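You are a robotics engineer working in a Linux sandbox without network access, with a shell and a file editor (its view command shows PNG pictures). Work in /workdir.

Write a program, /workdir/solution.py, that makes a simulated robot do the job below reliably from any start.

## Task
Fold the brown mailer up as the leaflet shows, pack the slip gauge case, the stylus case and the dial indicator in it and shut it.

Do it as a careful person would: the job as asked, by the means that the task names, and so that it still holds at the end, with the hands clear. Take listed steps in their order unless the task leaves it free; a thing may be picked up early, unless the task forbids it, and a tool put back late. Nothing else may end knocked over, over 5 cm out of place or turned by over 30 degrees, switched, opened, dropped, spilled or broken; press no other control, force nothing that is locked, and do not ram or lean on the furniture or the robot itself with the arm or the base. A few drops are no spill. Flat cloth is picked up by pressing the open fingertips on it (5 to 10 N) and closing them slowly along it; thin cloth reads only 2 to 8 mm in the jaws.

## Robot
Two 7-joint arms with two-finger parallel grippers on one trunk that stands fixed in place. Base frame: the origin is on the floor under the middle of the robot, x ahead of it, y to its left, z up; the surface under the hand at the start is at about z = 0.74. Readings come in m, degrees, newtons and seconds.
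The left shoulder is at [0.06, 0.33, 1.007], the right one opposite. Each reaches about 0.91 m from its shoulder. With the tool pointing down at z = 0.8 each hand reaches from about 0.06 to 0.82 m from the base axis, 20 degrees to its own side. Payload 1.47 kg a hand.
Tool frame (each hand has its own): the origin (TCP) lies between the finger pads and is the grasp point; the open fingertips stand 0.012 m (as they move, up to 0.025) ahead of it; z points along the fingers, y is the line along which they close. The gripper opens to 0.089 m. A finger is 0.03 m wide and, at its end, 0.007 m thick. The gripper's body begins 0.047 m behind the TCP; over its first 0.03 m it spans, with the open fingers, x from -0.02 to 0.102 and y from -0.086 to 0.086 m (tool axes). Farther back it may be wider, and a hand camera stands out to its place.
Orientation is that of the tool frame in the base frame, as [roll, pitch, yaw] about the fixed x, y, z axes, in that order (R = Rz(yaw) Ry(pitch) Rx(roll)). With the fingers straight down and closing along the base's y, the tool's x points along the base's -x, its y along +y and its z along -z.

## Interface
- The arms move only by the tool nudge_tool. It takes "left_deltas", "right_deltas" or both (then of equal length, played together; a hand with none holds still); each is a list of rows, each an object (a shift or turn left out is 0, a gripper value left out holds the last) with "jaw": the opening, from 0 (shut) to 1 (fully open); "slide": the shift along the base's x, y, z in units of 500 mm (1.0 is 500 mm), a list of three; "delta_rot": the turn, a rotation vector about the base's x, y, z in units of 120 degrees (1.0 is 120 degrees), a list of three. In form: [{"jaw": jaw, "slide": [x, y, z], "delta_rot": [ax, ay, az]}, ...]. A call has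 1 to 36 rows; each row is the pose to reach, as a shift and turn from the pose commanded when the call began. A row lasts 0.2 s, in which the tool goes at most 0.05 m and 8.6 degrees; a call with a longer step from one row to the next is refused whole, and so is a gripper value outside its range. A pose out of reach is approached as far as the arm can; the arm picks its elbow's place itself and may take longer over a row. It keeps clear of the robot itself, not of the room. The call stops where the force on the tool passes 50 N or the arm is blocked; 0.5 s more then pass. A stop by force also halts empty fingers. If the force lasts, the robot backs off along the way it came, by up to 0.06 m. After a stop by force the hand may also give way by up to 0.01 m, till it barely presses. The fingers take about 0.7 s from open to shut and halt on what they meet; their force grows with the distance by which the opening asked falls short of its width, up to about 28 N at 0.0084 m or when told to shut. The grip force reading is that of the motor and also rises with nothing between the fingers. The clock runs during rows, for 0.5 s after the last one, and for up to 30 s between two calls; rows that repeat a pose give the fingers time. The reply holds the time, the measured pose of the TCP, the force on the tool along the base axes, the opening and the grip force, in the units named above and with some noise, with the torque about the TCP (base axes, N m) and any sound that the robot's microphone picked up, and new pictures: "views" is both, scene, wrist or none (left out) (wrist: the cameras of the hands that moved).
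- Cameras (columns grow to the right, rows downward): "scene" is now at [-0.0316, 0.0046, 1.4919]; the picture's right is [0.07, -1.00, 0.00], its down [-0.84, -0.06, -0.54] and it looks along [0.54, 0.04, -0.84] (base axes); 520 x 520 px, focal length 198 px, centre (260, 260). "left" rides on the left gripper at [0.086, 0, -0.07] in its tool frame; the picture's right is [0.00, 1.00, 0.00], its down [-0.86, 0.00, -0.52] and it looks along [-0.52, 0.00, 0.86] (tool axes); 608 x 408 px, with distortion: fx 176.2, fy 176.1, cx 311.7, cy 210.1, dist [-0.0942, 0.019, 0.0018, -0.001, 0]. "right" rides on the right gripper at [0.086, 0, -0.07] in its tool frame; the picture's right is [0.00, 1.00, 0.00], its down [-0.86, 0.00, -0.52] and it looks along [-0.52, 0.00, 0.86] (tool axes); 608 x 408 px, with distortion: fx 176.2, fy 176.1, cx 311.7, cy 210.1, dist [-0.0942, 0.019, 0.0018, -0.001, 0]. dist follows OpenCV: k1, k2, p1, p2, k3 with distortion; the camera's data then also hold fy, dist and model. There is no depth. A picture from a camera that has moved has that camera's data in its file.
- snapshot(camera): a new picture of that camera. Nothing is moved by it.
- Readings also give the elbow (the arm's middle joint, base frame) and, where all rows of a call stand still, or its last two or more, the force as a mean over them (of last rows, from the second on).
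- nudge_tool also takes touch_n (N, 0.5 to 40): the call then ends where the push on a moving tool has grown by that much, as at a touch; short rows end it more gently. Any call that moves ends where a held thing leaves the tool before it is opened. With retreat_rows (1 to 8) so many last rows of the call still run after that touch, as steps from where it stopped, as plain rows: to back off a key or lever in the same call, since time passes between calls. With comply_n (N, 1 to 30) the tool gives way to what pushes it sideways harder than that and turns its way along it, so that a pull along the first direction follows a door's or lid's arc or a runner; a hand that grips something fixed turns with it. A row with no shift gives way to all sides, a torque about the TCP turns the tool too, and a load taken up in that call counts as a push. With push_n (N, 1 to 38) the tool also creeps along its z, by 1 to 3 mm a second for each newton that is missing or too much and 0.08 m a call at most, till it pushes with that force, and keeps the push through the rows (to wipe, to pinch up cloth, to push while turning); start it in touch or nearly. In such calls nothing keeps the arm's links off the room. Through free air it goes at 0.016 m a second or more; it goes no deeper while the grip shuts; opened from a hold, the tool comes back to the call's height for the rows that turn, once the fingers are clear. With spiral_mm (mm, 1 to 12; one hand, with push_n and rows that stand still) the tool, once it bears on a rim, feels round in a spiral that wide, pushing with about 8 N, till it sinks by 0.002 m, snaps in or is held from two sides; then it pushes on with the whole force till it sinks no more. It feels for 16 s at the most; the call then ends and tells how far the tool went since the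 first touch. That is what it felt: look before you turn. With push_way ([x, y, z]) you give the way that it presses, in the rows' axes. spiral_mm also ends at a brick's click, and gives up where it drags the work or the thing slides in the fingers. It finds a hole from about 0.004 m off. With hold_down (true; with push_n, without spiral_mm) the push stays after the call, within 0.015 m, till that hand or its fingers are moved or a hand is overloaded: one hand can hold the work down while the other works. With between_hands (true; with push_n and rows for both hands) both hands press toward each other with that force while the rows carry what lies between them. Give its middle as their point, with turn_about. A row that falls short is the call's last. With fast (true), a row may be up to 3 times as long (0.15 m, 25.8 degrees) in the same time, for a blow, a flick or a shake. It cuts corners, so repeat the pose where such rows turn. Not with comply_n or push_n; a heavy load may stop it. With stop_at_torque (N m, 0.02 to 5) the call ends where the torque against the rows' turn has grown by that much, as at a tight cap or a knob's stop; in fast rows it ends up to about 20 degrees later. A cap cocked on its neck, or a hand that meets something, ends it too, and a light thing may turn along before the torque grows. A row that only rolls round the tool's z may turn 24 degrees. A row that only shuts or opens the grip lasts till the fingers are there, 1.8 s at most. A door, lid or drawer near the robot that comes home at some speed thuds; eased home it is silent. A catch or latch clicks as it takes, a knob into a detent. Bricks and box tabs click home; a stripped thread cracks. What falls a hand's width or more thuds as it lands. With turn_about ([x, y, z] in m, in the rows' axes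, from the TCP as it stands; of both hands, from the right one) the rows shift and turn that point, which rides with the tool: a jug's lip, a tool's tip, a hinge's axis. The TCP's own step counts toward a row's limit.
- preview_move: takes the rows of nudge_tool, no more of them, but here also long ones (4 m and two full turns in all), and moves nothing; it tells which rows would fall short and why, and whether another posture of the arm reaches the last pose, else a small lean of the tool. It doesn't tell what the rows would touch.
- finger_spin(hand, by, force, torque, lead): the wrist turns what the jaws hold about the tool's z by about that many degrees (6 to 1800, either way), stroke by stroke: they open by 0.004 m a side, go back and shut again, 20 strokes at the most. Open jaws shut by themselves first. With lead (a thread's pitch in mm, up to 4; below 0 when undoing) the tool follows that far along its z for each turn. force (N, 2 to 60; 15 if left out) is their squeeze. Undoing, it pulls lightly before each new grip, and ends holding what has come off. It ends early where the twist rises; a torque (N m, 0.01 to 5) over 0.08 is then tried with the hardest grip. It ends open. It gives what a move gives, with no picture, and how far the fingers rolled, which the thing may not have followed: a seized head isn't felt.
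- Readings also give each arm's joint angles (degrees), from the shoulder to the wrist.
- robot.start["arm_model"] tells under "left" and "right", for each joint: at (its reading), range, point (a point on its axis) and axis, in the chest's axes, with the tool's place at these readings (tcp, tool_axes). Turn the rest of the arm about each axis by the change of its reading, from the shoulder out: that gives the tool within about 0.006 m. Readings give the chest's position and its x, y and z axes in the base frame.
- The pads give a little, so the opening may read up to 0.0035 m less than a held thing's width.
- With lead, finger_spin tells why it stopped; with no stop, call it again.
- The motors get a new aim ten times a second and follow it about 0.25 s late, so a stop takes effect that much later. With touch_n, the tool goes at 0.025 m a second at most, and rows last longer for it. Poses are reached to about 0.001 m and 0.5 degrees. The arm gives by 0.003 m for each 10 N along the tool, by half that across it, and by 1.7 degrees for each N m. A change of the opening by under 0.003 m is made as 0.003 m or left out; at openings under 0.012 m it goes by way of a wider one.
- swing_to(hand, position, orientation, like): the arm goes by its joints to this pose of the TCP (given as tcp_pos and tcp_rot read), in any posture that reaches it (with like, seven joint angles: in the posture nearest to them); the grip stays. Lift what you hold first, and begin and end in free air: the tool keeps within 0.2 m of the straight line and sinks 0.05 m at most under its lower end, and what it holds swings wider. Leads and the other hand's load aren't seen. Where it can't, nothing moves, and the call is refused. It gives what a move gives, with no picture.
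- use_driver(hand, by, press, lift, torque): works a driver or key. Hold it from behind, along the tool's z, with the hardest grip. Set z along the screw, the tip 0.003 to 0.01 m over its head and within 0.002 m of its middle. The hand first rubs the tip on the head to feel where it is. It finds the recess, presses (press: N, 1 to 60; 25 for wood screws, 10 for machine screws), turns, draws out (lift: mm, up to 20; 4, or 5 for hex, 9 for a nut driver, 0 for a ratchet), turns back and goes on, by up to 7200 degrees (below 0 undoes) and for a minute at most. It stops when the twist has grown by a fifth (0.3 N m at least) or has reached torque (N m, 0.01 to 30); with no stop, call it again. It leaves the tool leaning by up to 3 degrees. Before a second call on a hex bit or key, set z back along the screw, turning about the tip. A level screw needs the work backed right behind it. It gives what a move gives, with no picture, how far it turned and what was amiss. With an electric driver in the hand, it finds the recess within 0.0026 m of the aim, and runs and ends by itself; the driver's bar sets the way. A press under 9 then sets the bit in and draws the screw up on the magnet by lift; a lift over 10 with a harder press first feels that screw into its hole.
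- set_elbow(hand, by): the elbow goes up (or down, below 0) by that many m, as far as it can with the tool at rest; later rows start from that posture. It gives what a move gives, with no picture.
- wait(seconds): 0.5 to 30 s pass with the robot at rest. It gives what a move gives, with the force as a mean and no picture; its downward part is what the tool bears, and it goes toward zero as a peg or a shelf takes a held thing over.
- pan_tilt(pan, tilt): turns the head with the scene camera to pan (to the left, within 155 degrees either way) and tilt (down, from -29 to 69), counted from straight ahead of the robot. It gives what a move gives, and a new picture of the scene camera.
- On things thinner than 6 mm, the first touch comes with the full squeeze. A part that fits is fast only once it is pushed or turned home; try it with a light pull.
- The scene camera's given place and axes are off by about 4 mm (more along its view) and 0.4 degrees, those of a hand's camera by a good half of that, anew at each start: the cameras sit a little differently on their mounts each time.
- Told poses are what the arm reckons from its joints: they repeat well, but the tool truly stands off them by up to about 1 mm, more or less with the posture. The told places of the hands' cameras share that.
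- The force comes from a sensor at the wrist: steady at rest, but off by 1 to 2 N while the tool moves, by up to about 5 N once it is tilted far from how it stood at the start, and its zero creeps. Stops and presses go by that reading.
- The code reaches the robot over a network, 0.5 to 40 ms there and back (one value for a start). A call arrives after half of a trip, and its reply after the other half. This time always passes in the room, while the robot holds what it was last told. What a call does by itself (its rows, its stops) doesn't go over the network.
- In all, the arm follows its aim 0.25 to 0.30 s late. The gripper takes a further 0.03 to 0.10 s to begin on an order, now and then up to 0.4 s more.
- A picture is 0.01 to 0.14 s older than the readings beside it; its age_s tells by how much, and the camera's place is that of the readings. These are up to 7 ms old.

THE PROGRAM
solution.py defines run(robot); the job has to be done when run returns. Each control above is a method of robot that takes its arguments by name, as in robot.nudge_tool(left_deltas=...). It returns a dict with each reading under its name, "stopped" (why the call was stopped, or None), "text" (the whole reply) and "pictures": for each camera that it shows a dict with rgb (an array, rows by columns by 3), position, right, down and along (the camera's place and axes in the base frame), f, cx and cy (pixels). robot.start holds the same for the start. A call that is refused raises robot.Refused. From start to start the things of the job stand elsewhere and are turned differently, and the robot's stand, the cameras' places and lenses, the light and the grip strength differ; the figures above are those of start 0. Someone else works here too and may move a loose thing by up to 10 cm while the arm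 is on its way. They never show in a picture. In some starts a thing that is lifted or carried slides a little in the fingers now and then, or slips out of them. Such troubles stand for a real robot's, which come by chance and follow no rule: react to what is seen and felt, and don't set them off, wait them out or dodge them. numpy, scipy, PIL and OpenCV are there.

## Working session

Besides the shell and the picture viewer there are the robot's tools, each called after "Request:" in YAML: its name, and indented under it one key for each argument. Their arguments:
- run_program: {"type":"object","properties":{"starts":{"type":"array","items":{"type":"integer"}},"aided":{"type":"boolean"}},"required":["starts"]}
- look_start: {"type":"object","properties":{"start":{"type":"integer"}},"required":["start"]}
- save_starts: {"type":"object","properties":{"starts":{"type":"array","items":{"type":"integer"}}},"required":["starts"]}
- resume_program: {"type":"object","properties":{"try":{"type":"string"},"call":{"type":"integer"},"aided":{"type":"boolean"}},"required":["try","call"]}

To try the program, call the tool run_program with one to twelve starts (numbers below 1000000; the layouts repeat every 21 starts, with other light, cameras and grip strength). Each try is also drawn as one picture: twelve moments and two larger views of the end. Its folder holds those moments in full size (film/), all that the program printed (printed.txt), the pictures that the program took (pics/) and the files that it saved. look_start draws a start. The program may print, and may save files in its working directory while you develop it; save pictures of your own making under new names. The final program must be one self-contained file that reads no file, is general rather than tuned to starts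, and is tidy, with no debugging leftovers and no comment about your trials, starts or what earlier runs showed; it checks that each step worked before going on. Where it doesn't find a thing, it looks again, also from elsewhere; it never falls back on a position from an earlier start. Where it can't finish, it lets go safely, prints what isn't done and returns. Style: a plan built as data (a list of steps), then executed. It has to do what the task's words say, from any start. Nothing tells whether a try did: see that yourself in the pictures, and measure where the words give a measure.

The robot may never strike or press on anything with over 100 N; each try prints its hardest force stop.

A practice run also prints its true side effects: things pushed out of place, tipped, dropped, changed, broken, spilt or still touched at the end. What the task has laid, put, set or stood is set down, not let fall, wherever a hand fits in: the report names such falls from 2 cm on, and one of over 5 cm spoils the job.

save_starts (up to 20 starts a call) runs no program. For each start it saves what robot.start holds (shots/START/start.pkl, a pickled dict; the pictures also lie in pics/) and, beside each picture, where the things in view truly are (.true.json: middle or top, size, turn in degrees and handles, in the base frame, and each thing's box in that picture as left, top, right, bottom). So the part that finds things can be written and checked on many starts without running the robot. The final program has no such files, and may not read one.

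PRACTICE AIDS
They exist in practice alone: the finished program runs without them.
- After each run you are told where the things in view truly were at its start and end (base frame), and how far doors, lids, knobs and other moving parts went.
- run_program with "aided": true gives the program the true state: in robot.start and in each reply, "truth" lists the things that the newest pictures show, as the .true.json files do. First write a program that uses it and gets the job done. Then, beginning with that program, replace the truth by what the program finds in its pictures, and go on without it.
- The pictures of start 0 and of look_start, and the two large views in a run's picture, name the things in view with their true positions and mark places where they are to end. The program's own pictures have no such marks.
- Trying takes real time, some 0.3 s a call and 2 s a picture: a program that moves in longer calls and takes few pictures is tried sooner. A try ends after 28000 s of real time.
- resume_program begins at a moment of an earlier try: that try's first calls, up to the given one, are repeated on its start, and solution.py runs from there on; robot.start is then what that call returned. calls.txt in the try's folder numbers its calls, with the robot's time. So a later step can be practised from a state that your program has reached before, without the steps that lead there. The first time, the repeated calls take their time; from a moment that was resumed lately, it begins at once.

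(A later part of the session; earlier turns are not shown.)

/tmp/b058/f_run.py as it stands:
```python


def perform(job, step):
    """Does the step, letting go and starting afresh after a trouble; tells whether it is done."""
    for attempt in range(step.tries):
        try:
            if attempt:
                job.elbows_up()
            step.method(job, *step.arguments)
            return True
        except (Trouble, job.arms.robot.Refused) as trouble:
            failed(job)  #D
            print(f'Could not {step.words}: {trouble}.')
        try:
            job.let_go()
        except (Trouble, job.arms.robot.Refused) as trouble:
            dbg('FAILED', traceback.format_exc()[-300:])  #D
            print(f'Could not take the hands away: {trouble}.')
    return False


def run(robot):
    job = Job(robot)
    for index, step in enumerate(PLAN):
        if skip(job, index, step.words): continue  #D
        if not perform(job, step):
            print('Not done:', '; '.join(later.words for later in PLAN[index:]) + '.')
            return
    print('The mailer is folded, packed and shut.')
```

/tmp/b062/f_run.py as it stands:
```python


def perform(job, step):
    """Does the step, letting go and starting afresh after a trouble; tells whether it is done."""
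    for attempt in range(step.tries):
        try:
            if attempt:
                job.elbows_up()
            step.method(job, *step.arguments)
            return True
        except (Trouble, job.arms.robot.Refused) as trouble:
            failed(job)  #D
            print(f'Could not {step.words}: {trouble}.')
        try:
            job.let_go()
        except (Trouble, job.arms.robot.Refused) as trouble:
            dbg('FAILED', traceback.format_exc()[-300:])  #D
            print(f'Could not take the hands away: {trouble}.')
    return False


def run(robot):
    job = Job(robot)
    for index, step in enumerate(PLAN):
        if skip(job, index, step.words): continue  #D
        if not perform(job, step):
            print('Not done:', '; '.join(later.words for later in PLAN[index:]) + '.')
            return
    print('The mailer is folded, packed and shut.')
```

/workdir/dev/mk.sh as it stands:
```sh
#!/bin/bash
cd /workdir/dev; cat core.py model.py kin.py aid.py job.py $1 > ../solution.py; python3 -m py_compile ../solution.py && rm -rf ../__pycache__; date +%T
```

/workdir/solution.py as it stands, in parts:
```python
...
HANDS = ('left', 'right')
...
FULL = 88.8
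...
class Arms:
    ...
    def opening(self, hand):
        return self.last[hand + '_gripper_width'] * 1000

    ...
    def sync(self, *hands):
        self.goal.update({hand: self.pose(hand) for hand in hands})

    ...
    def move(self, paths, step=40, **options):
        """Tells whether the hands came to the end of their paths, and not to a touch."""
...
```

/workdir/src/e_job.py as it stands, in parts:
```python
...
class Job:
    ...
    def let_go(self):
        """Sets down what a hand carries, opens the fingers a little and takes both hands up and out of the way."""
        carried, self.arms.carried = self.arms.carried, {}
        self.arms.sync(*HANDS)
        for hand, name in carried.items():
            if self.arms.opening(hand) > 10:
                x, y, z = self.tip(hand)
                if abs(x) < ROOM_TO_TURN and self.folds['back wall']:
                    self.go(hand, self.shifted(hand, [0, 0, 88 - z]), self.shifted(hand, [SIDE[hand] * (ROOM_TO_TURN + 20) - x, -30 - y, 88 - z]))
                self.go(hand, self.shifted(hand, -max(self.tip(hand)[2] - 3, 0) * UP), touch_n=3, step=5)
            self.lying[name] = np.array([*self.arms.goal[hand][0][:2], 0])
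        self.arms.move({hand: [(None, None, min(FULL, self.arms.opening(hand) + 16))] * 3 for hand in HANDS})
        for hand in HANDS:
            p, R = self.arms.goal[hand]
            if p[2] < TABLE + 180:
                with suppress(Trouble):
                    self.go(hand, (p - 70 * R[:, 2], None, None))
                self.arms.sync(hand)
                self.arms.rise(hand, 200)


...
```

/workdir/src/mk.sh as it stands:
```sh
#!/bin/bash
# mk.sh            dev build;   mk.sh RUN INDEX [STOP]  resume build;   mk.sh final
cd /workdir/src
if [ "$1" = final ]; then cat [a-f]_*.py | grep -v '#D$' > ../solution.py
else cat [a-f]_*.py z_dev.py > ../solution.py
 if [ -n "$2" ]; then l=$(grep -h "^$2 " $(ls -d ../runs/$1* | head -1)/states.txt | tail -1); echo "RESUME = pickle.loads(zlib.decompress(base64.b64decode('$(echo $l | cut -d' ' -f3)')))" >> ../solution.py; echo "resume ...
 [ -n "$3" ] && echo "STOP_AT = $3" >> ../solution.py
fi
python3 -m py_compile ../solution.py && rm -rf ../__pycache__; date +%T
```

```bash
cd /workdir/runs/070_start209; cat log.txt | sed 's/q\[[^]]*\]//g' | cut -c1-200
```

```text
== 8 get under the right wall call 208 t369 real 9
beside t369 L(-95,-1,11)F(-0,0,0)w3 R(249,-24,7)F(0,0,1)w0 B(0,-1,2;0) bw=88 fw=92 lbe=90 lfe=90 
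checked 88.5 80.0 t372 L(-94,-1,12)F(-1,-0,3)w3 R(215,-25,20)F(0,-0,1)w0 B(0,-1,2;0)t1 bw=80 lbe=90 lfe=90 riw=7 row=14 rwt=8 
   fine [-94.4  -0.7  11.6] [-1.  -0.4  3.3] 2.9 [87.5, 79.6] [ 0. -1.  2.]
FAILED Traceback (most recent call last):
  File "solution.py", line 1550, in attempt
    step.method(job, *step.arguments)
    ~~~~~~~~~~~^^^^^^^^^^^^^^^^^^^^^^
  File "solution.py", line 1172, in get_under_side
    require(abs(after - before) < 3.5, 'the walls have given way in the fingers')
    ~~~~~~~^^^^^^^^^^^^^^^^^^^^^^^^^^^^^^^^^^^^^^^^^^^^^^^^^^^^^^^^^^^^^^^^^^^^^^
  File "solution.py", line 28, in require
    raise Trouble(complaint)
<run_path>.Trouble: the walls have given way in the fingers

failed t372 L(-94,-1,12)F(-1,-0,3)w3 R(215,-25,20)F(0,-0,1)w0 B(0,-1,2;0)t1 bw=80 lbe=90 lfe=90 riw=7 row=14 rwt=8 
== 7 set the walls square call 221 t378 real 42
SWING left elbow up [  13.  -20.   -2.  108.   -1.   91. -154.] [  13.8  -19.9   -2.7  108.3   -1.    91.6 -153.9] 381.8 None
SWING right elbow up [  13.  -20.   -2.  108.   -1.   91. -154.] [  13.6  -19.9   -2.6  108.3   -1.    91.5 -154. ] 386.6 None
  fit 6 [493.2 -10.7 -89.8   3.1] [10.8  9.3  2.8  2.6] 16 613
  fit 5 [544.3 124.1 -79.5  76. ] [1.3 5.4 0.6 8. ] 50 235
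  fit 5 [556.5  58.5 100.9  75.4] [0.9 1.9 0.5 0.5] 59 210
  fit 6 [496.3  -8.2 -90.6   1.2] [8.1 7.4 2.3 2.1] 36 552
  fit 5 [567.9   4.2 -86.8  76. ] [2.1 6.1 0.8 8. ] 36 424
  fit 5 [578.7  64.6 103.   74.5] [3.7 4.9 1.3 0.9] 27 422
FAILED Traceback (most recent call last):
  File "solution.py", line 1550, in attempt
    step.method(job, *step.arguments)
    ~~~~~~~~~~~^^^^^^^^^^^^^^^^^^^^^^
  File "solution.py", line 1116, in square_up
    self.look(*HANDS, free=['back wall'])
    ~~~~~~~~~^^^^^^^^^^^^^^^^^^^^^^^^^^^^
  File "solution.py", line 791, in look
    require(self.locate(views, free), 'the mailer is not to be seen in the state that it should be in')
    ~~~~~~~^^^^^^^^^^^^^^^^^^^^^^^^^^^^^^^^^^^^^^^^^^^^^^^^^^^^^^^^^^^^^^^^^^^^^^^^^^^^^^^^^^^^^^^^^^^^
  File "solution.py", line 28, in require
    raise Trouble(complaint)
<run_path>.Trouble: the mailer is not to be seen in the state that it should be in

failed t394 L(-204,-90,289)F(-1,0,-0)w89 R(205,-89,290)F(0,1,0)w89 B(-19,-21,58;11)t67 fw=58 
== 7 set the walls square call 236 t400 real 91
SWING left elbow up [  13.  -20.   -2.  108.   -1.   91. -154.] [  15.6  -19.8   -4.4  108.3   -1.1   91.5 -153.6] 402.4 None
SWING right elbow up [  13.  -20.   -2.  108.   -1.   91. -154.] [  15.4  -20.    -4.1  108.3   -1.2   91.5 -153.4] 404.3 None
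  fit 6 [493.6 -10.  -90.1   2.5] [11.   9.7  2.9  2.7] 16 610
  fit 5 [545.7 118.8 -79.1  76. ] [1.4 4.7 0.7 8. ] 31 222
  fit 5 [557.1  57.5 100.9  75.4] [1.2 2.  0.7 0.6] 34 213
  fit 6 [496.1  -7.4 -90.8   1.2] [8.1 7.2 2.2 2.2] 37 555
  fit 5 [569.4   2.8 -86.6  76. ] [2.  5.3 0.8 8. ] 32 419
  fit 5 [578.3  64.2 103.3  74.5] [3.7 4.8 1.5 0.9] 29 413
FAILED Traceback (most recent call last):
  File "solution.py", line 1550, in attempt
    step.method(job, *step.arguments)
    ~~~~~~~~~~~^^^^^^^^^^^^^^^^^^^^^^
  File "solution.py", line 1116, in square_up
    self.look(*HANDS, free=['back wall'])
    ~~~~~~~~~^^^^^^^^^^^^^^^^^^^^^^^^^^^^
  File "solution.py", line 791, in look
    require(self.locate(views, free), 'the mailer is not to be seen in the state that it should be in')
    ~~~~~~~^^^^^^^^^^^^^^^^^^^^^^^^^^^^^^^^^^^^^^^^^^^^^^^^^^^^^^^^^^^^^^^^^^^^^^^^^^^^^^^^^^^^^^^^^^^^
  File "solution.py", line 28, in require
    raise Trouble(complaint)
<run_path>.Trouble: the mailer is not to be seen in the state that it should be in

failed t412 L(-205,-91,290)F(-1,0,0)w89 R(205,-90,290)F(0,1,-1)w89 B(-19,-21,58;11)t67 fw=58 
== 7 set the walls square call 251 t418 real 133
SWING left elbow up [  13.  -20.   -2.  108.   -1.   91. -154.] [  14.9  -20.1   -3.6  108.5   -1.2   91.4 -153.7] 420.4 None
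SWING right elbow up [  13.  -20.   -2.  108.   -1.   91. -154.] [  15.1  -20.    -3.7  108.4   -1.3   91.5 -153.4] 422.2 None
  fit 6 [493.9  -9.9 -90.2   2.8] [10.8  9.7  2.8  2.6] 15 606
  fit 5 [546.  119.6 -79.3  76.1] [1.4 5.7 0.6 8. ] 35 221
  fit 5 [569.2  -3.8 100.7  77.8] [ 2.3 11.2  0.6  0.6] 51 207
  fit 6 [496.3  -7.4 -90.6   1. ] [7.8 7.6 2.3 2.1] 36 558
  fit 5 [566.8   7.5 -86.8  76.2] [1.9 7.6 0.8 7.9] 40 429
  fit 5 [577.8  64.8 103.1  74.9] [4.2 7.9 1.4 0.9] 29 421
FAILED Traceback (most recent call last):
  File "solution.py", line 1550, in attempt
    step.method(job, *step.arguments)
    ~~~~~~~~~~~^^^^^^^^^^^^^^^^^^^^^^
  File "solution.py", line 1116, in square_up
    self.look(*HANDS, free=['back wall'])
    ~~~~~~~~~^^^^^^^^^^^^^^^^^^^^^^^^^^^^
  File "solution.py", line 791, in look
    require(self.locate(views, free), 'the mailer is not to be seen in the state that it should be in')
    ~~~~~~~^^^^^^^^^^^^^^^^^^^^^^^^^^^^^^^^^^^^^^^^^^^^^^^^^^^^^^^^^^^^^^^^^^^^^^^^^^^^^^^^^^^^^^^^^^^^
  File "solution.py", line 28, in require
    raise Trouble(complaint)
<run_path>.Trouble: the mailer is not to be seen in the state that it should be in

failed t429 L(-205,-90,290)F(-1,0,0)w89 R(205,-90,290)F(0,0,-0)w89 B(-19,-21,58;11)t67 fw=58 
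== 7 set the walls square call 266 t435 real 175
SWING left elbow up [  13.  -20.   -2.  108.   -1.   91. -154.] [  14.1  -19.9   -2.8  108.3   -1.1   91.6 -153.7] 437.7 None
SWING right elbow up [  13.  -20.   -2.  108.   -1.   91. -154.] [  14.6  -19.8   -3.4  108.3   -1.    91.5 -153.7] 439.6 None
  fit 6 [495.2  -7.1 -90.5   1.4] [10.6  8.7  2.6  2.6] 14 590
  fit 5 [545.8 120.4 -79.2  76. ] [1.8 7.4 0.7 8. ] 18 224
  fit 5 [556.8  60.2 101.4  75.1] [1.2 2.1 0.6 0.6] 33 202
  fit 6 [496.   -7.4 -90.7   1.2] [7.9 7.2 2.2 2.1] 35 555
  fit 5 [567.3   6.  -87.   76. ] [2.1 8.3 0.8 8. ] 35 423
  fit 5 [583.4  10.7  90.   74.8] [2.7 7.3 1.1 2.7] 35 472
FAILED Traceback (most recent call last):
  File "solution.py", line 1550, in attempt
    step.method(job, *step.arguments)
    ~~~~~~~~~~~^^^^^^^^^^^^^^^^^^^^^^
  File "solution.py", line 1116, in square_up
    self.look(*HANDS, free=['back wall'])
    ~~~~~~~~~^^^^^^^^^^^^^^^^^^^^^^^^^^^^
  File "solution.py", line 791, in look
    require(self.locate(views, free), 'the mailer is not to be seen in the state that it should be in')
    ~~~~~~~^^^^^^^^^^^^^^^^^^^^^^^^^^^^^^^^^^^^^^^^^^^^^^^^^^^^^^^^^^^^^^^^^^^^^^^^^^^^^^^^^^^^^^^^^^^^
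  File "solution.py", line 28, in require
    raise Trouble(complaint)
<run_path>.Trouble: the mailer is not to be seen in the state that it should be in

failed t448 L(-205,-90,289)F(-1,-0,0)w89 R(206,-90,290)F(-0,0,-0)w89 B(-19,-21,58;11)t67 fw=58 
== 7 set the walls square call 281 t455 real 221
SWING left elbow up [  13.  -20.   -2.  108.   -1.   91. -154.] [  15.9  -20.1   -4.3  108.5   -1.3   91.4 -153.2] 457.4 None
SWING right elbow up [  13.  -20.   -2.  108.   -1.   91. -154.] [  16.3  -20.    -4.7  108.4   -1.7   91.5 -153.1] 459.2 None
  fit 6 [494.4  -9.6 -89.9   2.1] [9.8 9.3 2.5 2.4] 14 602
  fit 5 [555.1  71.1 -78.8  76.3] [1.4 2.7 0.7 7.6] 24 280
  fit 5 [557.2  59.1 101.3  75.2] [1.3 2.1 0.6 0.6] 28 211
  fit 6 [496.   -7.5 -90.9   1.1] [7.7 7.1 2.2 2. ] 36 554
  fit 5 [568.1   5.2 -86.7  76. ] [2.  6.2 0.8 8. ] 36 422
  fit 5 [576.7  68.6 103.3  75.1] [3.7 5.6 1.2 0.9] 29 414
FAILED Traceback (most recent call last):
  File "solution.py", line 1550, in attempt
    step.method(job, *step.arguments)
    ~~~~~~~~~~~^^^^^^^^^^^^^^^^^^^^^^
  File "solution.py", line 1116, in square_up
    self.look(*HANDS, free=['back wall'])
    ~~~~~~~~~^^^^^^^^^^^^^^^^^^^^^^^^^^^^
  File "solution.py", line 791, in look
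    require(self.locate(views, free), 'the mailer is not to be seen in the state that it should be in')
    ~~~~~~~^^^^^^^^^^^^^^^^^^^^^^^^^^^^^^^^^^^^^^^^^^^^^^^^^^^^^^^^^^^^^^^^^^^^^^^^^^^^^^^^^^^^^^^^^^^^
  File "solution.py", line 28, in require
    raise Trouble(complaint)
<run_path>.Trouble: the mailer is not to be seen in the state that it should be in

failed t468 L(-206,-89,291)F(-1,0,0)w89 R(205,-91,290)F(-0,0,-0)w89 B(-19,-21,58;11)t67 fw=58 
== 7 set the walls square call 296 t474 real 266
SWING left elbow up [  13.  -20.   -2.  108.   -1.   91. -154.] [  15.1  -19.8   -3.8  108.2   -1.3   91.6 -153.6] 476.0 None
SWING right elbow up [  13.  -20.   -2.  108.   -1.   91. -154.] [  15.5  -20.1   -4.2  108.6   -1.3   91.3 -153.5] 478.0 None
  fit 6 [494.1  -9.5 -90.4   2.5] [10.9  9.4  2.7  2.7] 13 600
  fit 5 [546.  122.3 -79.3  77.7] [2.1 9.1 0.7 6.6] 19 227
  fit 5 [559.7  45.9 101.4  79.4] [1.5 4.5 0.5 0.6] 28 213
  fit 6 [496.2  -7.3 -90.7   1.2] [7.7 7.3 2.2 2.1] 36 557
  fit 5 [567.9   2.4 -86.9  76. ] [1.9 5.3 0.8 7.9] 41 438
  fit 5 [579.5  62.2 103.   74.4] [4.2 9.6 1.5 0.9] 26 432
FAILED Traceback (most recent call last):
  File "solution.py", line 1550, in attempt
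    step.method(job, *step.arguments)
    ~~~~~~~~~~~^^^^^^^^^^^^^^^^^^^^^^
  File "solution.py", line 1116, in square_up
    self.look(*HANDS, free=['back wall'])
    ~~~~~~~~~^^^^^^^^^^^^^^^^^^^^^^^^^^^^
  File "solution.py", line 791, in look
    require(self.locate(views, free), 'the mailer is not to be seen in the state that it should be in')
    ~~~~~~~^^^^^^^^^^^^^^^^^^^^^^^^^^^^^^^^^^^^^^^^^^^^^^^^^^^^^^^^^^^^^^^^^^^^^^^^^^^^^^^^^^^^^^^^^^^^
  File "solution.py", line 28, in require
    raise Trouble(complaint)
<run_path>.Trouble: the mailer is not to be seen in the state that it should be in

failed t485 L(-205,-91,290)F(-1,-0,1)w89 R(204,-91,291)F(0,1,-0)w89 B(-19,-21,58;11)t67 fw=58 
END real 309
```

```bash
cd /workdir/runs/070_start209; head -16 trace.txt | cut -c1-200; grep -n "fw[0-9.]*" ../069_start225/trace.txt | sed -n '/^1[34][0-9]:/p' | cut -c1-200 | head -16
```

```text
210 nudge t370.0 B493,-9,755;-90t8 L486,90,775 F-1,-0,2 R471,-275,766 F-0,-0,1 | 426,-482,749;-64 575,-481,748;125 463,460,748;143 w3.2,0.0 fw87.4 bw79.5
211 nudge t371.0 B494,-9,756;-90t8 L486,90,775 F0,-0,2 R470,-241,778 F-0,-0,1 | 426,-482,749;-64 575,-481,748;125 463,460,748;143 w3.2,0.0 fw87.4 bw79.5
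212 nudge t371.9 B494,-10,742;-90t1 L487,84,775 F-0,1,3 R470,-241,778 F-0,-0,1 | 426,-482,749;-64 575,-481,748;125 463,460,748;143 w2.9,0.0 fw87.5 bw79.6
217 nudge t373.8 B496,-3,750;-90t5 L486,84,774 F-0,1,0 R470,-241,778 F-0,-0,1 | 426,-482,749;-64 - 463,460,748;143 w18.7,16.0 fw71.9 bw78.8
218 nudge t374.7 B464,7,779;-84t37 L464,84,841 F0,1,0 R470,-241,778 F-0,-0,1 | 426,-482,749;-64 - 463,460,748;143 w18.7,16.0 fw61.5 bw67.4
219 nudge t375.9 B462,6,792;-79t54 L464,84,940 F-0,0,0 R470,-241,778 F0,0,2 | 426,-482,749;-64 - 463,460,748;143 w18.7,16.0 fw58.1 bw64.0
220 nudge t376.8 B474,9,798;-79t67 L464,84,940 F-1,0,0 R469,-287,830 F-0,-0,1 | 426,-482,749;-64 - 463,460,748;143 w18.7,16.0 fw58.1 bw66.4
221 nudge t378.0 B474,9,798;-79t67 L464,84,940 F-0,0,0 R470,-287,941 F0,1,1 | 426,-482,749;-64 - 463,460,748;143 w18.7,16.0 fw58.1 bw66.4
222 nudge t379.6 B474,9,798;-79t67 L465,85,1110 F0,0,-0 R470,-287,940 F0,0,2 | 426,-482,749;-64 - 463,460,748;143 w18.7,16.0 fw58.1 bw66.4?
223 swing t381.8 B474,9,798;-79t67 L420,265,1140 F0,1,0 R470,-287,940 F-0,0,1 | 426,-482,749;-64 - 463,460,748;143 w18.7,16.0 fw58.1 bw66.4
224 nudge t383.5 B474,9,798;-79t67 L420,265,1140 F0,1,0 R470,-287,1110 F0,-0,1 | 426,-482,749;-64 - 463,460,748;143 w18.7,16.0 fw58.1 bw66.4?
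225 swing t386.6 B474,9,798;-79t67 L420,264,1140 F0,1,0 R420,-265,1140 F0,0,1 | 426,-482,749;-64 - 463,460,748;143 w18.7,16.0 fw58.1 bw66.4?
226 nudge t388.9 B474,9,798;-79t67 L435,135,932 F0,1,0 R435,-155,932 F0,0,0 | 426,-482,749;-64 - 463,460,748;143 w88.7,88.7 fw58.1 bw66.4
229 nudge t394.3 B474,9,798;-79t67 L405,194,1042 F0,1,-0 R406,-215,1042 F1,0,0 | 426,-482,749;-64 575,-481,748;125 463,460,748;143 w88.7,88.7 fw58.1 bw66.4?
236 nudge t400.5 B474,9,798;-79t67 L405,194,1042 F0,1,0 R405,-215,1042 F0,0,0 | 426,-482,749;-64 575,-481,748;125 463,460,748;143 w88.7,88.7 fw58.1 bw66.4?
237 nudge t401.5 B474,9,798;-79t67 L405,194,1110 F0,1,0 R406,-215,1042 F1,-0,0 | 426,-482,749;-64 575,-481,748;125 463,460,748;143 w88.7,88.7 fw58.1 bw66.4
130:171 nudge t302.4 B487,-11,741;-90 L425,135,932 F0,-0,-1 R411,-70,801 F0,-0,0 | 390,-479,749;18 513,-476,748;-55 555,442,748;-35 w88.9,40.5 fw67.4 bw76.6
131:172 nudge t303.5 B489,-12,742;-91 L425,135,932 F0,-0,-0 R411,-70,802 F0,-0,0 | 390,-479,749;18 513,-476,748;-55 555,442,748;-35 w88.9,2.9 fw75.8 bw74.5
132:173 nudge t304.3 B487,-10,742;-90 L425,135,932 F0,-0,-1 R410,-69,802 F0,-0,0 | 390,-479,749;18 513,-476,748;-55 555,442,748;-35 w88.9,2.9 fw75.6 bw74.1
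133:174 nudge t305.3 B487,-10,742;-90 L425,135,932 F0,-0,-1 R410,-69,802 F0,-0,0 | 390,-479,749;18 513,-476,748;-55 555,442,748;-35 w88.9,2.9 fw75.6 bw74.1
134:176 nudge t306.9 B490,-10,742;-90 L454,85,876 F0,-0,-0 R413,-68,802 F-0,-1,0 | 390,-479,749;18 513,-476,748;-55 555,442,748;-35 w29.7,2.9 fw75.6 bw73.7
135:177 nudge t308.1 B490,-10,742;-90 L482,85,790 F0,0,-0 R413,-68,802 F-0,-0,0 | 390,-479,749;18 513,-476,748;-55 555,442,748;-35 w29.9,2.9 fw75.6 bw73.6
136:178 nudge t309.2 B490,-10,742;-90 L482,85,790 F0,0,-1 R413,-68,802 F0,-1,0 | 390,-479,749;18 513,-476,748;-55 555,442,748;-35 w3.3,2.9 fw75.6 bw73.6
137:179 nudge t311.0 B491,-10,742;-90 L482,85,790 F0,-0,-0 R399,-69,857 F0,-0,0 | 390,-479,749;18 513,-476,748;-55 555,442,748;-35 w2.9,29.9 fw75.6 bw73.6
138:180 nudge t314.1 B492,-11,741;-90 L484,83,779 F-1,1,12 R399,-68,858 F0,-0,0 | 390,-479,749;18 513,-476,748;-55 555,442,748;-35 w3.3,29.9 fw85.7 bw81.9
139:181 nudge t315.1 B492,-11,741;-90 L484,83,778 F-2,1,12 R399,-68,858 F0,-0,0 | 390,-479,749;18 513,-476,748;-55 555,442,748;-35 w3.3,29.9 fw86.8 bw82.9
140:182 nudge t316.0 B492,-11,741;-90 L484,83,776 F-1,1,11 R399,-68,858 F0,-0,0 | 390,-479,749;18 513,-476,748;-55 555,442,748;-35 w3.3,29.9 fw88.5 bw84.5
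141:183 nudge t317.0 B492,-11,741;-90 L484,83,775 F-1,1,11 R399,-68,858 F0,-0,0 | 390,-479,749;18 513,-476,748;-55 555,442,748;-35 w3.3,29.9 fw89.4 bw85.4
142:184 nudge t319.2 B489,-9,742;-90 L482,85,775 F0,0,1 R399,-68,858 F0,-0,0 | 390,-479,749;18 513,-476,748;-55 555,442,748;-35 w2.9,29.9 fw89.5 bw85.5
143:185 nudge t321.9 B489,-10,742;-90 L482,85,775 F0,-0,2 R429,-155,933 F0,-0,0 | 390,-479,749;18 513,-476,748;-55 555,442,748;-35 w2.9,88.9 fw89.4 bw85.5
144:190 nudge t323.8 B489,-10,741;-90 L482,85,774 F0,-0,-0 R429,-155,933 F0,-0,0 | 390,-479,749;18 513,-476,748;-55 555,442,748;-35 w18.7,88.9 fw67.4 bw79.5
145:191 nudge t325.0 B489,-10,741;-90 L460,85,842 F0,0,-0 R429,-155,933 F-0,-0,0 | 390,-479,749;18 513,-476,748;-55 555,442,748;-35 w18.7,88.9 fw67.4 bw79.5
```

```bash
cd /workdir/src && python3 - <<'E'
s = open('e_job.py').read()
s = s.replace('''        """Sets down what a hand carries, opens the fingers a little and takes both hands up and out of the way."""''',
 '''        """Sets down what a hand carries, and takes both hands up and out of the way: one that holds card goes last."""''')
s = s.replace('''        self.arms.move({hand: [(None, None, min(FULL, self.arms.opening(hand) + 16))] * 3 for hand in HANDS})
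        for hand in HANDS:
            p, R = self.arms.goal[hand]
''', '''        for hand in sorted(HANDS, key=lambda hand: 1.5 < self.arms.opening(hand) < 14):
            self.go(hand, *[(None, None, min(FULL, self.arms.opening(hand) + 16))] * 3)
            p, R = self.arms.goal[hand]
''')
open('e_job.py', 'w').write(s)
E
./mk.sh 062_start209 8 12 && cat >> ../solution.py <<'E'
def HOOK(j):
    j.arms.sync(*HANDS)
    swing, go = j.arms.swing, j.go
    j.arms.swing = lambda *a: None
    def once(*a, **k): j.go = go; j.arms.swing = swing
    j.go = once
    return 8, True
E
```

```text
resume 062_start209 call 208
20:59:47
```

Request:
resume_program:
  try: "059_start209"
  call: 216
  aided: true

```text
start 209: the program ran to its end; ended at 449 s after 57 calls; force stops 0; side effects: gauge mailer right side is still touched; gauge mailer right inner is still touched; picture: runs/071_start209/film.png
truly, at the start (base frame, m): brown mailer middle [0.605, -0.089, 0.741], turned 54.0 degrees; slip gauge case middle [0.407, -0.362, 0.749], turned -168.0 degrees; brown mailer inside top [0.602, -0.087, 0.743], turned 54.0 degrees; stylus case middle [0.589, -0.384, 0.748], turned 68.0 degrees; dial indicator middle [0.439, 0.321, 0.748], turned -124.0 degrees; brown mailer right lid wing middle [0.52, 0.111, 0.741], turned to 0.0 degrees (shut 90.0, open 0.0); brown mailer lid middle [0.454, 0.021, 0.741], turned to -0.0 degrees (shut 90.0, open 0.0); brown mailer right back ear middle [0.602, 0.065, 0.741], turned to 0.0 degrees (shut 90.0, open 0.0); brown mailer tuck flap middle [0.383, 0.074, 0.741], turned to -0.0 degrees (shut 90.0, open 0.0); brown mailer back wall middle [0.529, -0.033, 0.741], turned to -0.0 degrees (shut 90.0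, open 0.0); brown mailer left inner wall middle [0.485, -0.252, 0.741], turned to 0.0 degrees (shut 90.0, open 0.0); brown mailer right outer wall middle [0.682, 0.017, 0.741], turned to 0.0 degrees (shut 90.0, open 0.0); brown mailer left lid wing middle [0.388, -0.068, 0.741], turned to 0.0 degrees (shut 90.0, open 0.0); brown mailer left wall top middle [0.506, -0.224, 0.741], turned to 0.0 degrees (shut 90.0, open 0.0); brown mailer right wall top middle [0.703, 0.046, 0.741], turned to 0.0 degrees (shut 90.0, open 0.0); brown mailer left outer wall middle [0.527, -0.195, 0.741], turned to 0.0 degrees (shut 90.0, open 0.0)
truly, at the end (base frame, m): brown mailer middle [0.493, -0.01, 0.742], turned -90.0 degrees; slip gauge case middle [0.426, -0.482, 0.749], turned -64.0 degrees; brown mailer inside top [0.497, -0.01, 0.743], turned -90.0 degrees; stylus case middle [0.575, -0.481, 0.748], turned 125.0 degrees; dial indicator middle [0.463, 0.46, 0.748], turned 143.0 degrees; brown mailer right wall top middle [0.493, -0.105, 0.806], turned to 91.9 degrees (shut 90.0, open 0.0); brown mailer right front ear middle [0.459, -0.105, 0.773], turned to 89.6 degrees (shut 90.0, open 0.0); brown mailer right outer wall middle [0.493, -0.108, 0.774], turned to 89.8 degrees (shut 90.0, open 0.0); brown mailer right back ear middle [0.529, -0.105, 0.774], turned to 89.6 degrees (shut 90.0, open 0.0); brown mailer left front ear middle [0.459, 0.085, 0.773], turned to 89.9 degrees (shut 90.0, open 0.0); brown mailer left lid wing middle [0.558, 0.101, 0.867], turned to -1.2 degrees (shut 90.0, open 0.0); brown mailer front wall middle [0.431, -0.01, 0.774], turned to 89.1 degrees (shut 90.0, open 0.0); brown mailer left back ear middle [0.529, 0.085, 0.774], turned to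 89.9 degrees (shut 90.0, open 0.0); brown mailer right lid wing middle [0.558, -0.121, 0.867], turned to -1.2 degrees (shut 90.0, open 0.0); brown mailer left outer wall middle [0.493, 0.121, 0.742], turned to 0.4 degrees (shut 90.0, open 0.0); brown mailer back wall middle [0.556, -0.01, 0.774], turned to 87.4 degrees (shut 90.0, open 0.0)
truly, parts that move: brown mailer right lid wing turns from 90 (shut) to 0 (open) degrees: 0 at the start, -1.3 to 0 on the way, -1.2 at the end; brown mailer lid turns from 90 (shut) to 0 (open) degrees: -0 at the start, -0 to 2.7 on the way, 2.6 at the end; brown mailer right back ear turns from 90 (shut) to 0 (open) degrees: 0 at the start, 0 to 93.4 on the way, 89.6 at the end; brown mailer tuck flap turns from 90 (shut) to 0 (open) degrees: -0 at the start, -0 to -0 on the way, 0 at the end; brown mailer back wall turns from 90 (shut) to 0 (open) degrees: -0 at the start, -0 to 88.3 on the way, 87.4 at the end; brown mailer left inner wall turns from 90 (shut) to 0 (open) degrees: 0 at the start, 0 to 0.5 on the way, 0.5 at the end; brown mailer right outer wall turns from 90 (shut) to 0 (open) degrees: 0 at the start, -0.3 to 90.4 on the way, 89.8 at the end; brown mailer left lid wing turns from 90 (shut) to 0 (open) degrees: 0 at the start, -1.3 to 0 on the way, -1.2 at the end
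Could not get under the right wall: the walls have given way in the fingers.
```

```bash
cd /workdir/runs/071_start209; cat log.txt | sed 's/q\[[^]]*\]//g' | grep -v "^  File\|^    \|SWING" | cut -c1-170 | head -50; sed -n 3,12p trace.txt | cut -c1-170
```

```text
== 8 get under the right wall call 208 t369 real 9
beside t369 L(-95,-1,11)F(-0,0,0)w3 R(249,-24,7)F(0,0,1)w0 B(0,-1,2;0) bw=88 fw=92 lbe=90 lfe=90 
checked 88.5 80.2 t372 L(-95,-1,12)F(-2,-1,4)w3 R(215,-25,20)F(0,-0,0)w0 B(0,-1,2;0) bw=80 lbe=90 lfe=90 riw=7 row=13 rwt=8 
   fine [-94.9  -0.7  11.6] [-1.5 -0.6  3.9] 2.9 [87.9, 79.8] [ 0. -1.  2.]
FAILED Traceback (most recent call last):
<run_path>.Trouble: the walls have given way in the fingers

failed t372 L(-95,-1,12)F(-2,-1,4)w3 R(215,-25,20)F(0,-0,0)w0 B(0,-1,2;0) bw=80 lbe=90 lfe=90 riw=7 row=13 rwt=8 
== 7 set the walls square call 222 t379 real 51
  fit 6 [495.6  -9.1 -89.8  78.3] [0.3 0.5 0.1 0.3] 607 27
looked t389 P(495.6,-9.1,-89.8) front wall~67 back wall~78 lid~3 B(0.9,-1.6,1.0;-0) lbe=90 lfe=90 
pinched t394 L(-144,-60,180)F(-1,0,0)w89 R(62,-71,38)F(-0,1,0)w3 B(1,0,2;-0) fw=76 lfe=90 
brought t395 L(-145,-60,180)F(-1,0,0)w89 R(62,-71,38)F(-0,1,0)w3 B(2,0,2;0) fw=75 lfe=90 
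  fit 6 [496.8 -10.3 -90.   75.2] [0.8 0.9 0.4 0.8] 230 10
looked t396 P(496.8,-10.3,-90.0) front wall~76 back wall~75 lid~3 B(1.7,-1.8,2.0;-0) bw=76 fw=75 lfe=90 
astride t398 L(-95,1,25)F(0,0,0)w30 R(62,-70,38)F(-0,1,0)w3 B(2,0,2;-0) lbe=90 lfe=90 
   fine [-95.1   1.   24.8] [0.  0.  0.3] 29.5 [76.0, 75.7] [1.7 0.2 2. ]
   fine [-95.2   0.8  24.9] [-0.1 -0.1  0.4] 3.2 [75.9, 75.6] [ 0.7 -0.8  2. ]
   fine [-93.1   2.7  14.9] [-1.5 -2.1 11.6] 3.2 [85.2, 83.5] [0.7 0.2 1. ]
   fine [-93.3   2.8  14.5] [-1.2 -2.3 12.6] 3.2 [85.6, 83.9] [0.7 0.2 1. ]
   fine [-93.2   2.7  13.9] [-1.3 -2.5 12.6] 3.2 [86.4, 84.6] [0.7 0.2 1. ]
   fine [-92.9   2.8  12. ] [-2.  -2.  12.1] 3.2 [88.3, 86.3] [0.7 0.2 1. ]
   fine [-93.3   2.8  10.9] [-1.3 -1.9 11.1] 3.2 [89.4, 87.4] [0.7 0.2 2. ]
   fine [-94.2   1.1  10.9] [-0.4 -0.5  1.2] 2.9 [89.5, 87.5] [ 0.7 -0.8  2. ]
  fit 6 [498.1 -10.3 -89.7  86. ] [0.4 0.7 0.2 0.5] 300 13
looked t413 P(498.1,-10.3,-89.7) front wall~88 back wall~86 lid~3 B(0.7,-1.1,2.0;-0) bw=88 fw=90 lbe=90 lfe=90 
== 8 get under the right wall call 247 t414 real 144
beside t422 L(-95,0,11)F(-0,-0,0)w3 R(249,-25,8)F(0,-0,1)w0 B(-1,-2,2;0) lbe=90 lfe=90 
checked 88.0 88.0 t425 L(-95,-0,11)F(-1,-0,0)w3 R(214,-25,20)F(1,-0,1)w0 B(0,-2,2;0)t1 lbe=90 lfe=90 riw=6 row=14 rwt=7 
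   fine [-94.9  -0.2  11. ] [-1.  -0.1  0.4] 2.9 [89.4, 87.5] [ 0. -2.  2.]
== 9 roll the right wall over its ears call 255 t425 real 182
risen t428 L(-95,-0,11)F(-1,-0,0)w3 R(106,-25,112)F(0,0,2)w0 B(-1,-2,2;0) lbe=90 lfe=90 riw=6 row=83 rwt=6 
roll110 t433 L(-95,0,11)F(-1,-0,1)w3 R(77,-25,42)F(-0,-0,2)w54 B(0,-2,2;0) lbe=90 lfe=90 riw=8 row=90 rwt=98 
deep t436 L(-95,-0,11)F(-0,-0,1)w3 R(84,-24,12)F(-1,0,3)w46 B(0,-2,1;0) lbe=90 lfe=90 riw=55 row=90 rwt=99 
closed t440 L(-95,-0,11)F(1,-0,1)w3 R(96,-24,11)F(-3,1,2)w9 B(1,-2,1;0) lbe=89 lfe=89 rbe=90 rfe=90 riw=105 row=90 rwt=75 
== 10 click the right tabs home call 259 t440 real 237
pressed t444 L(-95,-0,11)F(-0,1,0)w3 R(93,-19,67)F(5,-6,24)w0 B(0,-2,1;0) lbe=90 lfe=90 rfe=90 heard: click, click
  astray right [ -1.   -1.7 -11.4] 0.1 0.7 445.4
== 11 take hold of the right wall call 263 t445 real 260
side held t448 L(-95,0,11)F(-0,-0,1)w3 R(95,-24,35)F(-0,0,0)w10 B(0,-2,2;0) lbe=90 lfe=90 rbe=90 rfe=90 riw=89 
END real 273
212 nudge t371.9 B494,-10,742;-90 L487,85,775 F-1,2,4 R470,-241,778 F0,-0,0 | 426,-482,749;-64 575,-481,748;125 463,460,748;143 w2.9,0.0 fw87.9 bw79.8
217 nudge t373.5 B494,-10,742;-90 L487,85,775 F-1,1,4 R470,-241,778 F-0,-0,1 | 426,-482,749;-64 - 463,460,748;143 w2.9,15.7 fw87.9 bw79.8
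218 nudge t374.5 B494,-9,741;-90 L487,85,775 F-0,1,2 R470,-287,831 F-0,-0,1 | 426,-482,749;-64 - 463,460,748;143 w2.9,16.0 fw87.9 bw79.8
219 nudge t375.8 B494,-10,742;-90 L487,85,775 F-0,1,3 R470,-287,940 F0,0,1 | 426,-482,749;-64 - 463,460,748;143 w3.2,16.0 fw88.0 bw79.9
220 nudge t377.1 B494,-10,741;-90 L487,85,774 F-0,0,0 R470,-287,939 F0,0,1 | 426,-482,749;-64 - 463,460,748;143 w18.7,16.0 fw68.4 bw79.6
221 nudge t378.1 B494,-10,741;-90 L464,85,840 F0,1,0 R470,-287,939 F-0,0,1 | 426,-482,749;-64 - 463,460,748;143 w18.7,16.0 fw67.5 bw79.6
222 nudge t379.3 B494,-10,741;-90 L464,85,940 F0,1,-0 R470,-287,939 F-0,0,2 | 426,-482,749;-64 - 463,460,748;143 w18.7,16.0 fw67.5 bw79.6
223 nudge t380.8 B494,-10,741;-90 L464,84,1111 F0,0,-0 R470,-287,939 F-0,0,2 | 426,-482,749;-64 - 463,460,748;143 w18.7,16.0 fw67.5 bw79.6
224 swing t382.2 B494,-10,741;-90 L420,265,1140 F0,1,-0 R470,-287,939 F-0,0,2 | 426,-482,749;-64 - 463,460,748;143 w18.7,16.0 fw67.5 bw79.6
225 nudge t383.8 B494,-10,741;-90 L420,265,1140 F0,1,0 R469,-288,1110 F-0,0,1 | 426,-482,749;-64 - 463,460,748;143 w18.7,16.0 fw67.5? bw79.6?
```

```bash
cd /workdir/src && cat mk.sh && wc -l *.py && ./mk.sh && wc -l ../solution.py && tail -5 ../solution.py
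```

```text
#!/bin/bash
# mk.sh            dev build;   mk.sh RUN INDEX [STOP]  resume build;   mk.sh final
cd /workdir/src
if [ "$1" = final ]; then cat [a-f]_*.py | grep -v '#D$' > ../solution.py
else cat [a-f]_*.py z_dev.py > ../solution.py
 if [ -n "$2" ]; then l=$(grep -h "^$2 " $(ls -d ../runs/$1* | head -1)/states.txt | tail -1); echo "RESUME = pickle.loads(zlib.decompress(base64.b64decode('$(echo $l | cut -d' ' -f3)')))" >> ../solution.py; echo "resume $(basename $(ls -d ../runs/$1* | head -1)) call $(echo $l | cut -d' ' -f2)"; fi
 [ -n "$3" ] && echo "STOP_AT = $3" >> ../solution.py
fi
python3 -m py_compile ../solution.py && rm -rf ../__pycache__; date +%T
  113 a_geometry.py
   88 b_model.py
  194 c_arms.py
  276 d_vision.py
  871 e_job.py
   36 f_run.py
   18 t_loc.py
   93 t_mock.py
   32 t_ring.py
   24 t_show.py
   24 t_v1.py
   15 t_v2.py
   78 z_dev.py
 1862 total
21:06:01
1656 ../solution.py
_run = run
def run(robot):
    try: _run(Spy(robot))
    except Exception: dbg(traceback.format_exc()[-1500:]); raise
    dbg('END real', round(time.time() - _T0))
```

```bash
cd /workdir/src && cat f_run.py && cat /workdir/dev/sum.py
```

```text
def attempt(job, step, afresh):
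    """Does the step, or lets go after a trouble; tells whether it is done."""
    try:
        if afresh:
            job.elbows_up()
        step.method(job, *step.arguments)
        return True
    except (Trouble, job.arms.robot.Refused) as trouble:
        failed(job)  #D
        print(f'Could not {step.words}: {trouble}.')
    try:
        job.let_go()
    except (Trouble, job.arms.robot.Refused) as trouble:
        dbg('FAILED', traceback.format_exc()[-300:])  #D
        print(f'Could not take the hands away: {trouble}.')
    return False


def run(robot):
    job, tries = Job(robot), [step.tries for step in PLAN]
    index, done = 0, True
    index, done = resumed(job)  #D
    while index < len(PLAN):
        if skip(job, index, PLAN[index].words): return  #D
        done = attempt(job, PLAN[index], afresh=not done)
        if done:
            index += 1
        elif tries[index] > 1:
            tries[index] -= 1
            index -= PLAN[index].back
        else:
            print('Not done:', '; '.join(step.words for step in PLAN[index:]) + '.')
            return
    print('The mailer is folded, packed and shut.')
"""sum.py RUN [all|STEP..]: anomalies of each try of a run"""
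import sys,glob,re
for d in sorted(glob.glob(f'/workdir/runs/{sys.argv[1]}*')):
    try: L=open(d+'/log.txt').read().split('\n')
    except OSError: continue
    print('##',d.split('/')[-1]); step=''; errs=[]; full=sys.argv[2:]; out=[]; fine=''; tb=False; prev=''
    for l in L:
        l=re.sub(r' [lr][bf]e=(89|90|91)\b','',l); q=re.findall(r'q\[([^]]*)\]',l)
        if l.startswith('=='): step=l.split()[1]; continue
        if 'all' in full or step in full: print(step,l[:210]); continue
        l=re.sub(r'q\[[^]]*\]','',l); show=False
        if l.startswith('FAILED'): tb=True
        if l.startswith('failed'): tb=False; show=True
        if tb: show='Trouble:' in l or 'Error' in l or 'Refused' in l
        if l.startswith('  fit'):
            w=l.split(); show=w[1]=='5' and step not in '01' or step not in '01' and int(w[-2])<4.5*int(w[-1])
        if l.startswith('checked'): show=True
        if l.startswith(('looked','calibrated')):
            m=re.search(r'B\(([^,]*),([^,]*),',l); errs.append(f'{m[1]},{m[2]}' if m else '?')
        if l.startswith('   fine'): fine=re.search(r'\] \S+ (\[[^]]*\])',l)[1]
        if l.startswith(('STOP','  packed','site','END','end','Traceback','st failed','NOTE')) or 'None' in l and l.startswith(('  hover','  items')): show='left the tool' not in l or step in('1','17','18','19')
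        if l.startswith('  astray'):
            v=[float(x) for x in re.search(r'\[([^]]*)\]',l)[1].split()]; show=not(v[2]<-4 and abs(v[0])<5 and abs(v[1])<5)
        if l.startswith(('parked','stroked t')) and step=='1': out.append(l[0])
        F=[[float(x) for x in f.split(',')] for f in re.findall(r'F\(([^)]*)\)',l)]
        if any(max(abs(f[0]),abs(f[1]))>(12 if f[2]>12 or step=='3' else 5) for f in F) or (l.startswith(('over','set ','inside','gripped','shoved')) and step!='3' and any(abs(f[2])>5 for f in F)): show=True
        m=re.search(r'B\(([^,]*),([^,]*),[^;]*;([^)]*)\)',l)
        if m and step not in('0','1') and (max(abs(float(m[1])),abs(float(m[2])))>(12 if step in'34' else 7 if step=='24' else 4) or abs(float(m[3]))>2): show=True
        if l.startswith('roll110') and not re.search(r'[lr]wt=(9\d|10\d)',l): show=True
        if any(abs(float(x.split(',')[6]))>172 or abs(float(x.split(',')[0]))>170 for x in q): l+=' QLIM'; show=True
        if 'heard' in l and 'click, click' not in l: show=True
        if show: print(step,l[:190])
    print('moves',''.join(out),'walls',fine,'errs',' '.join(errs))
```

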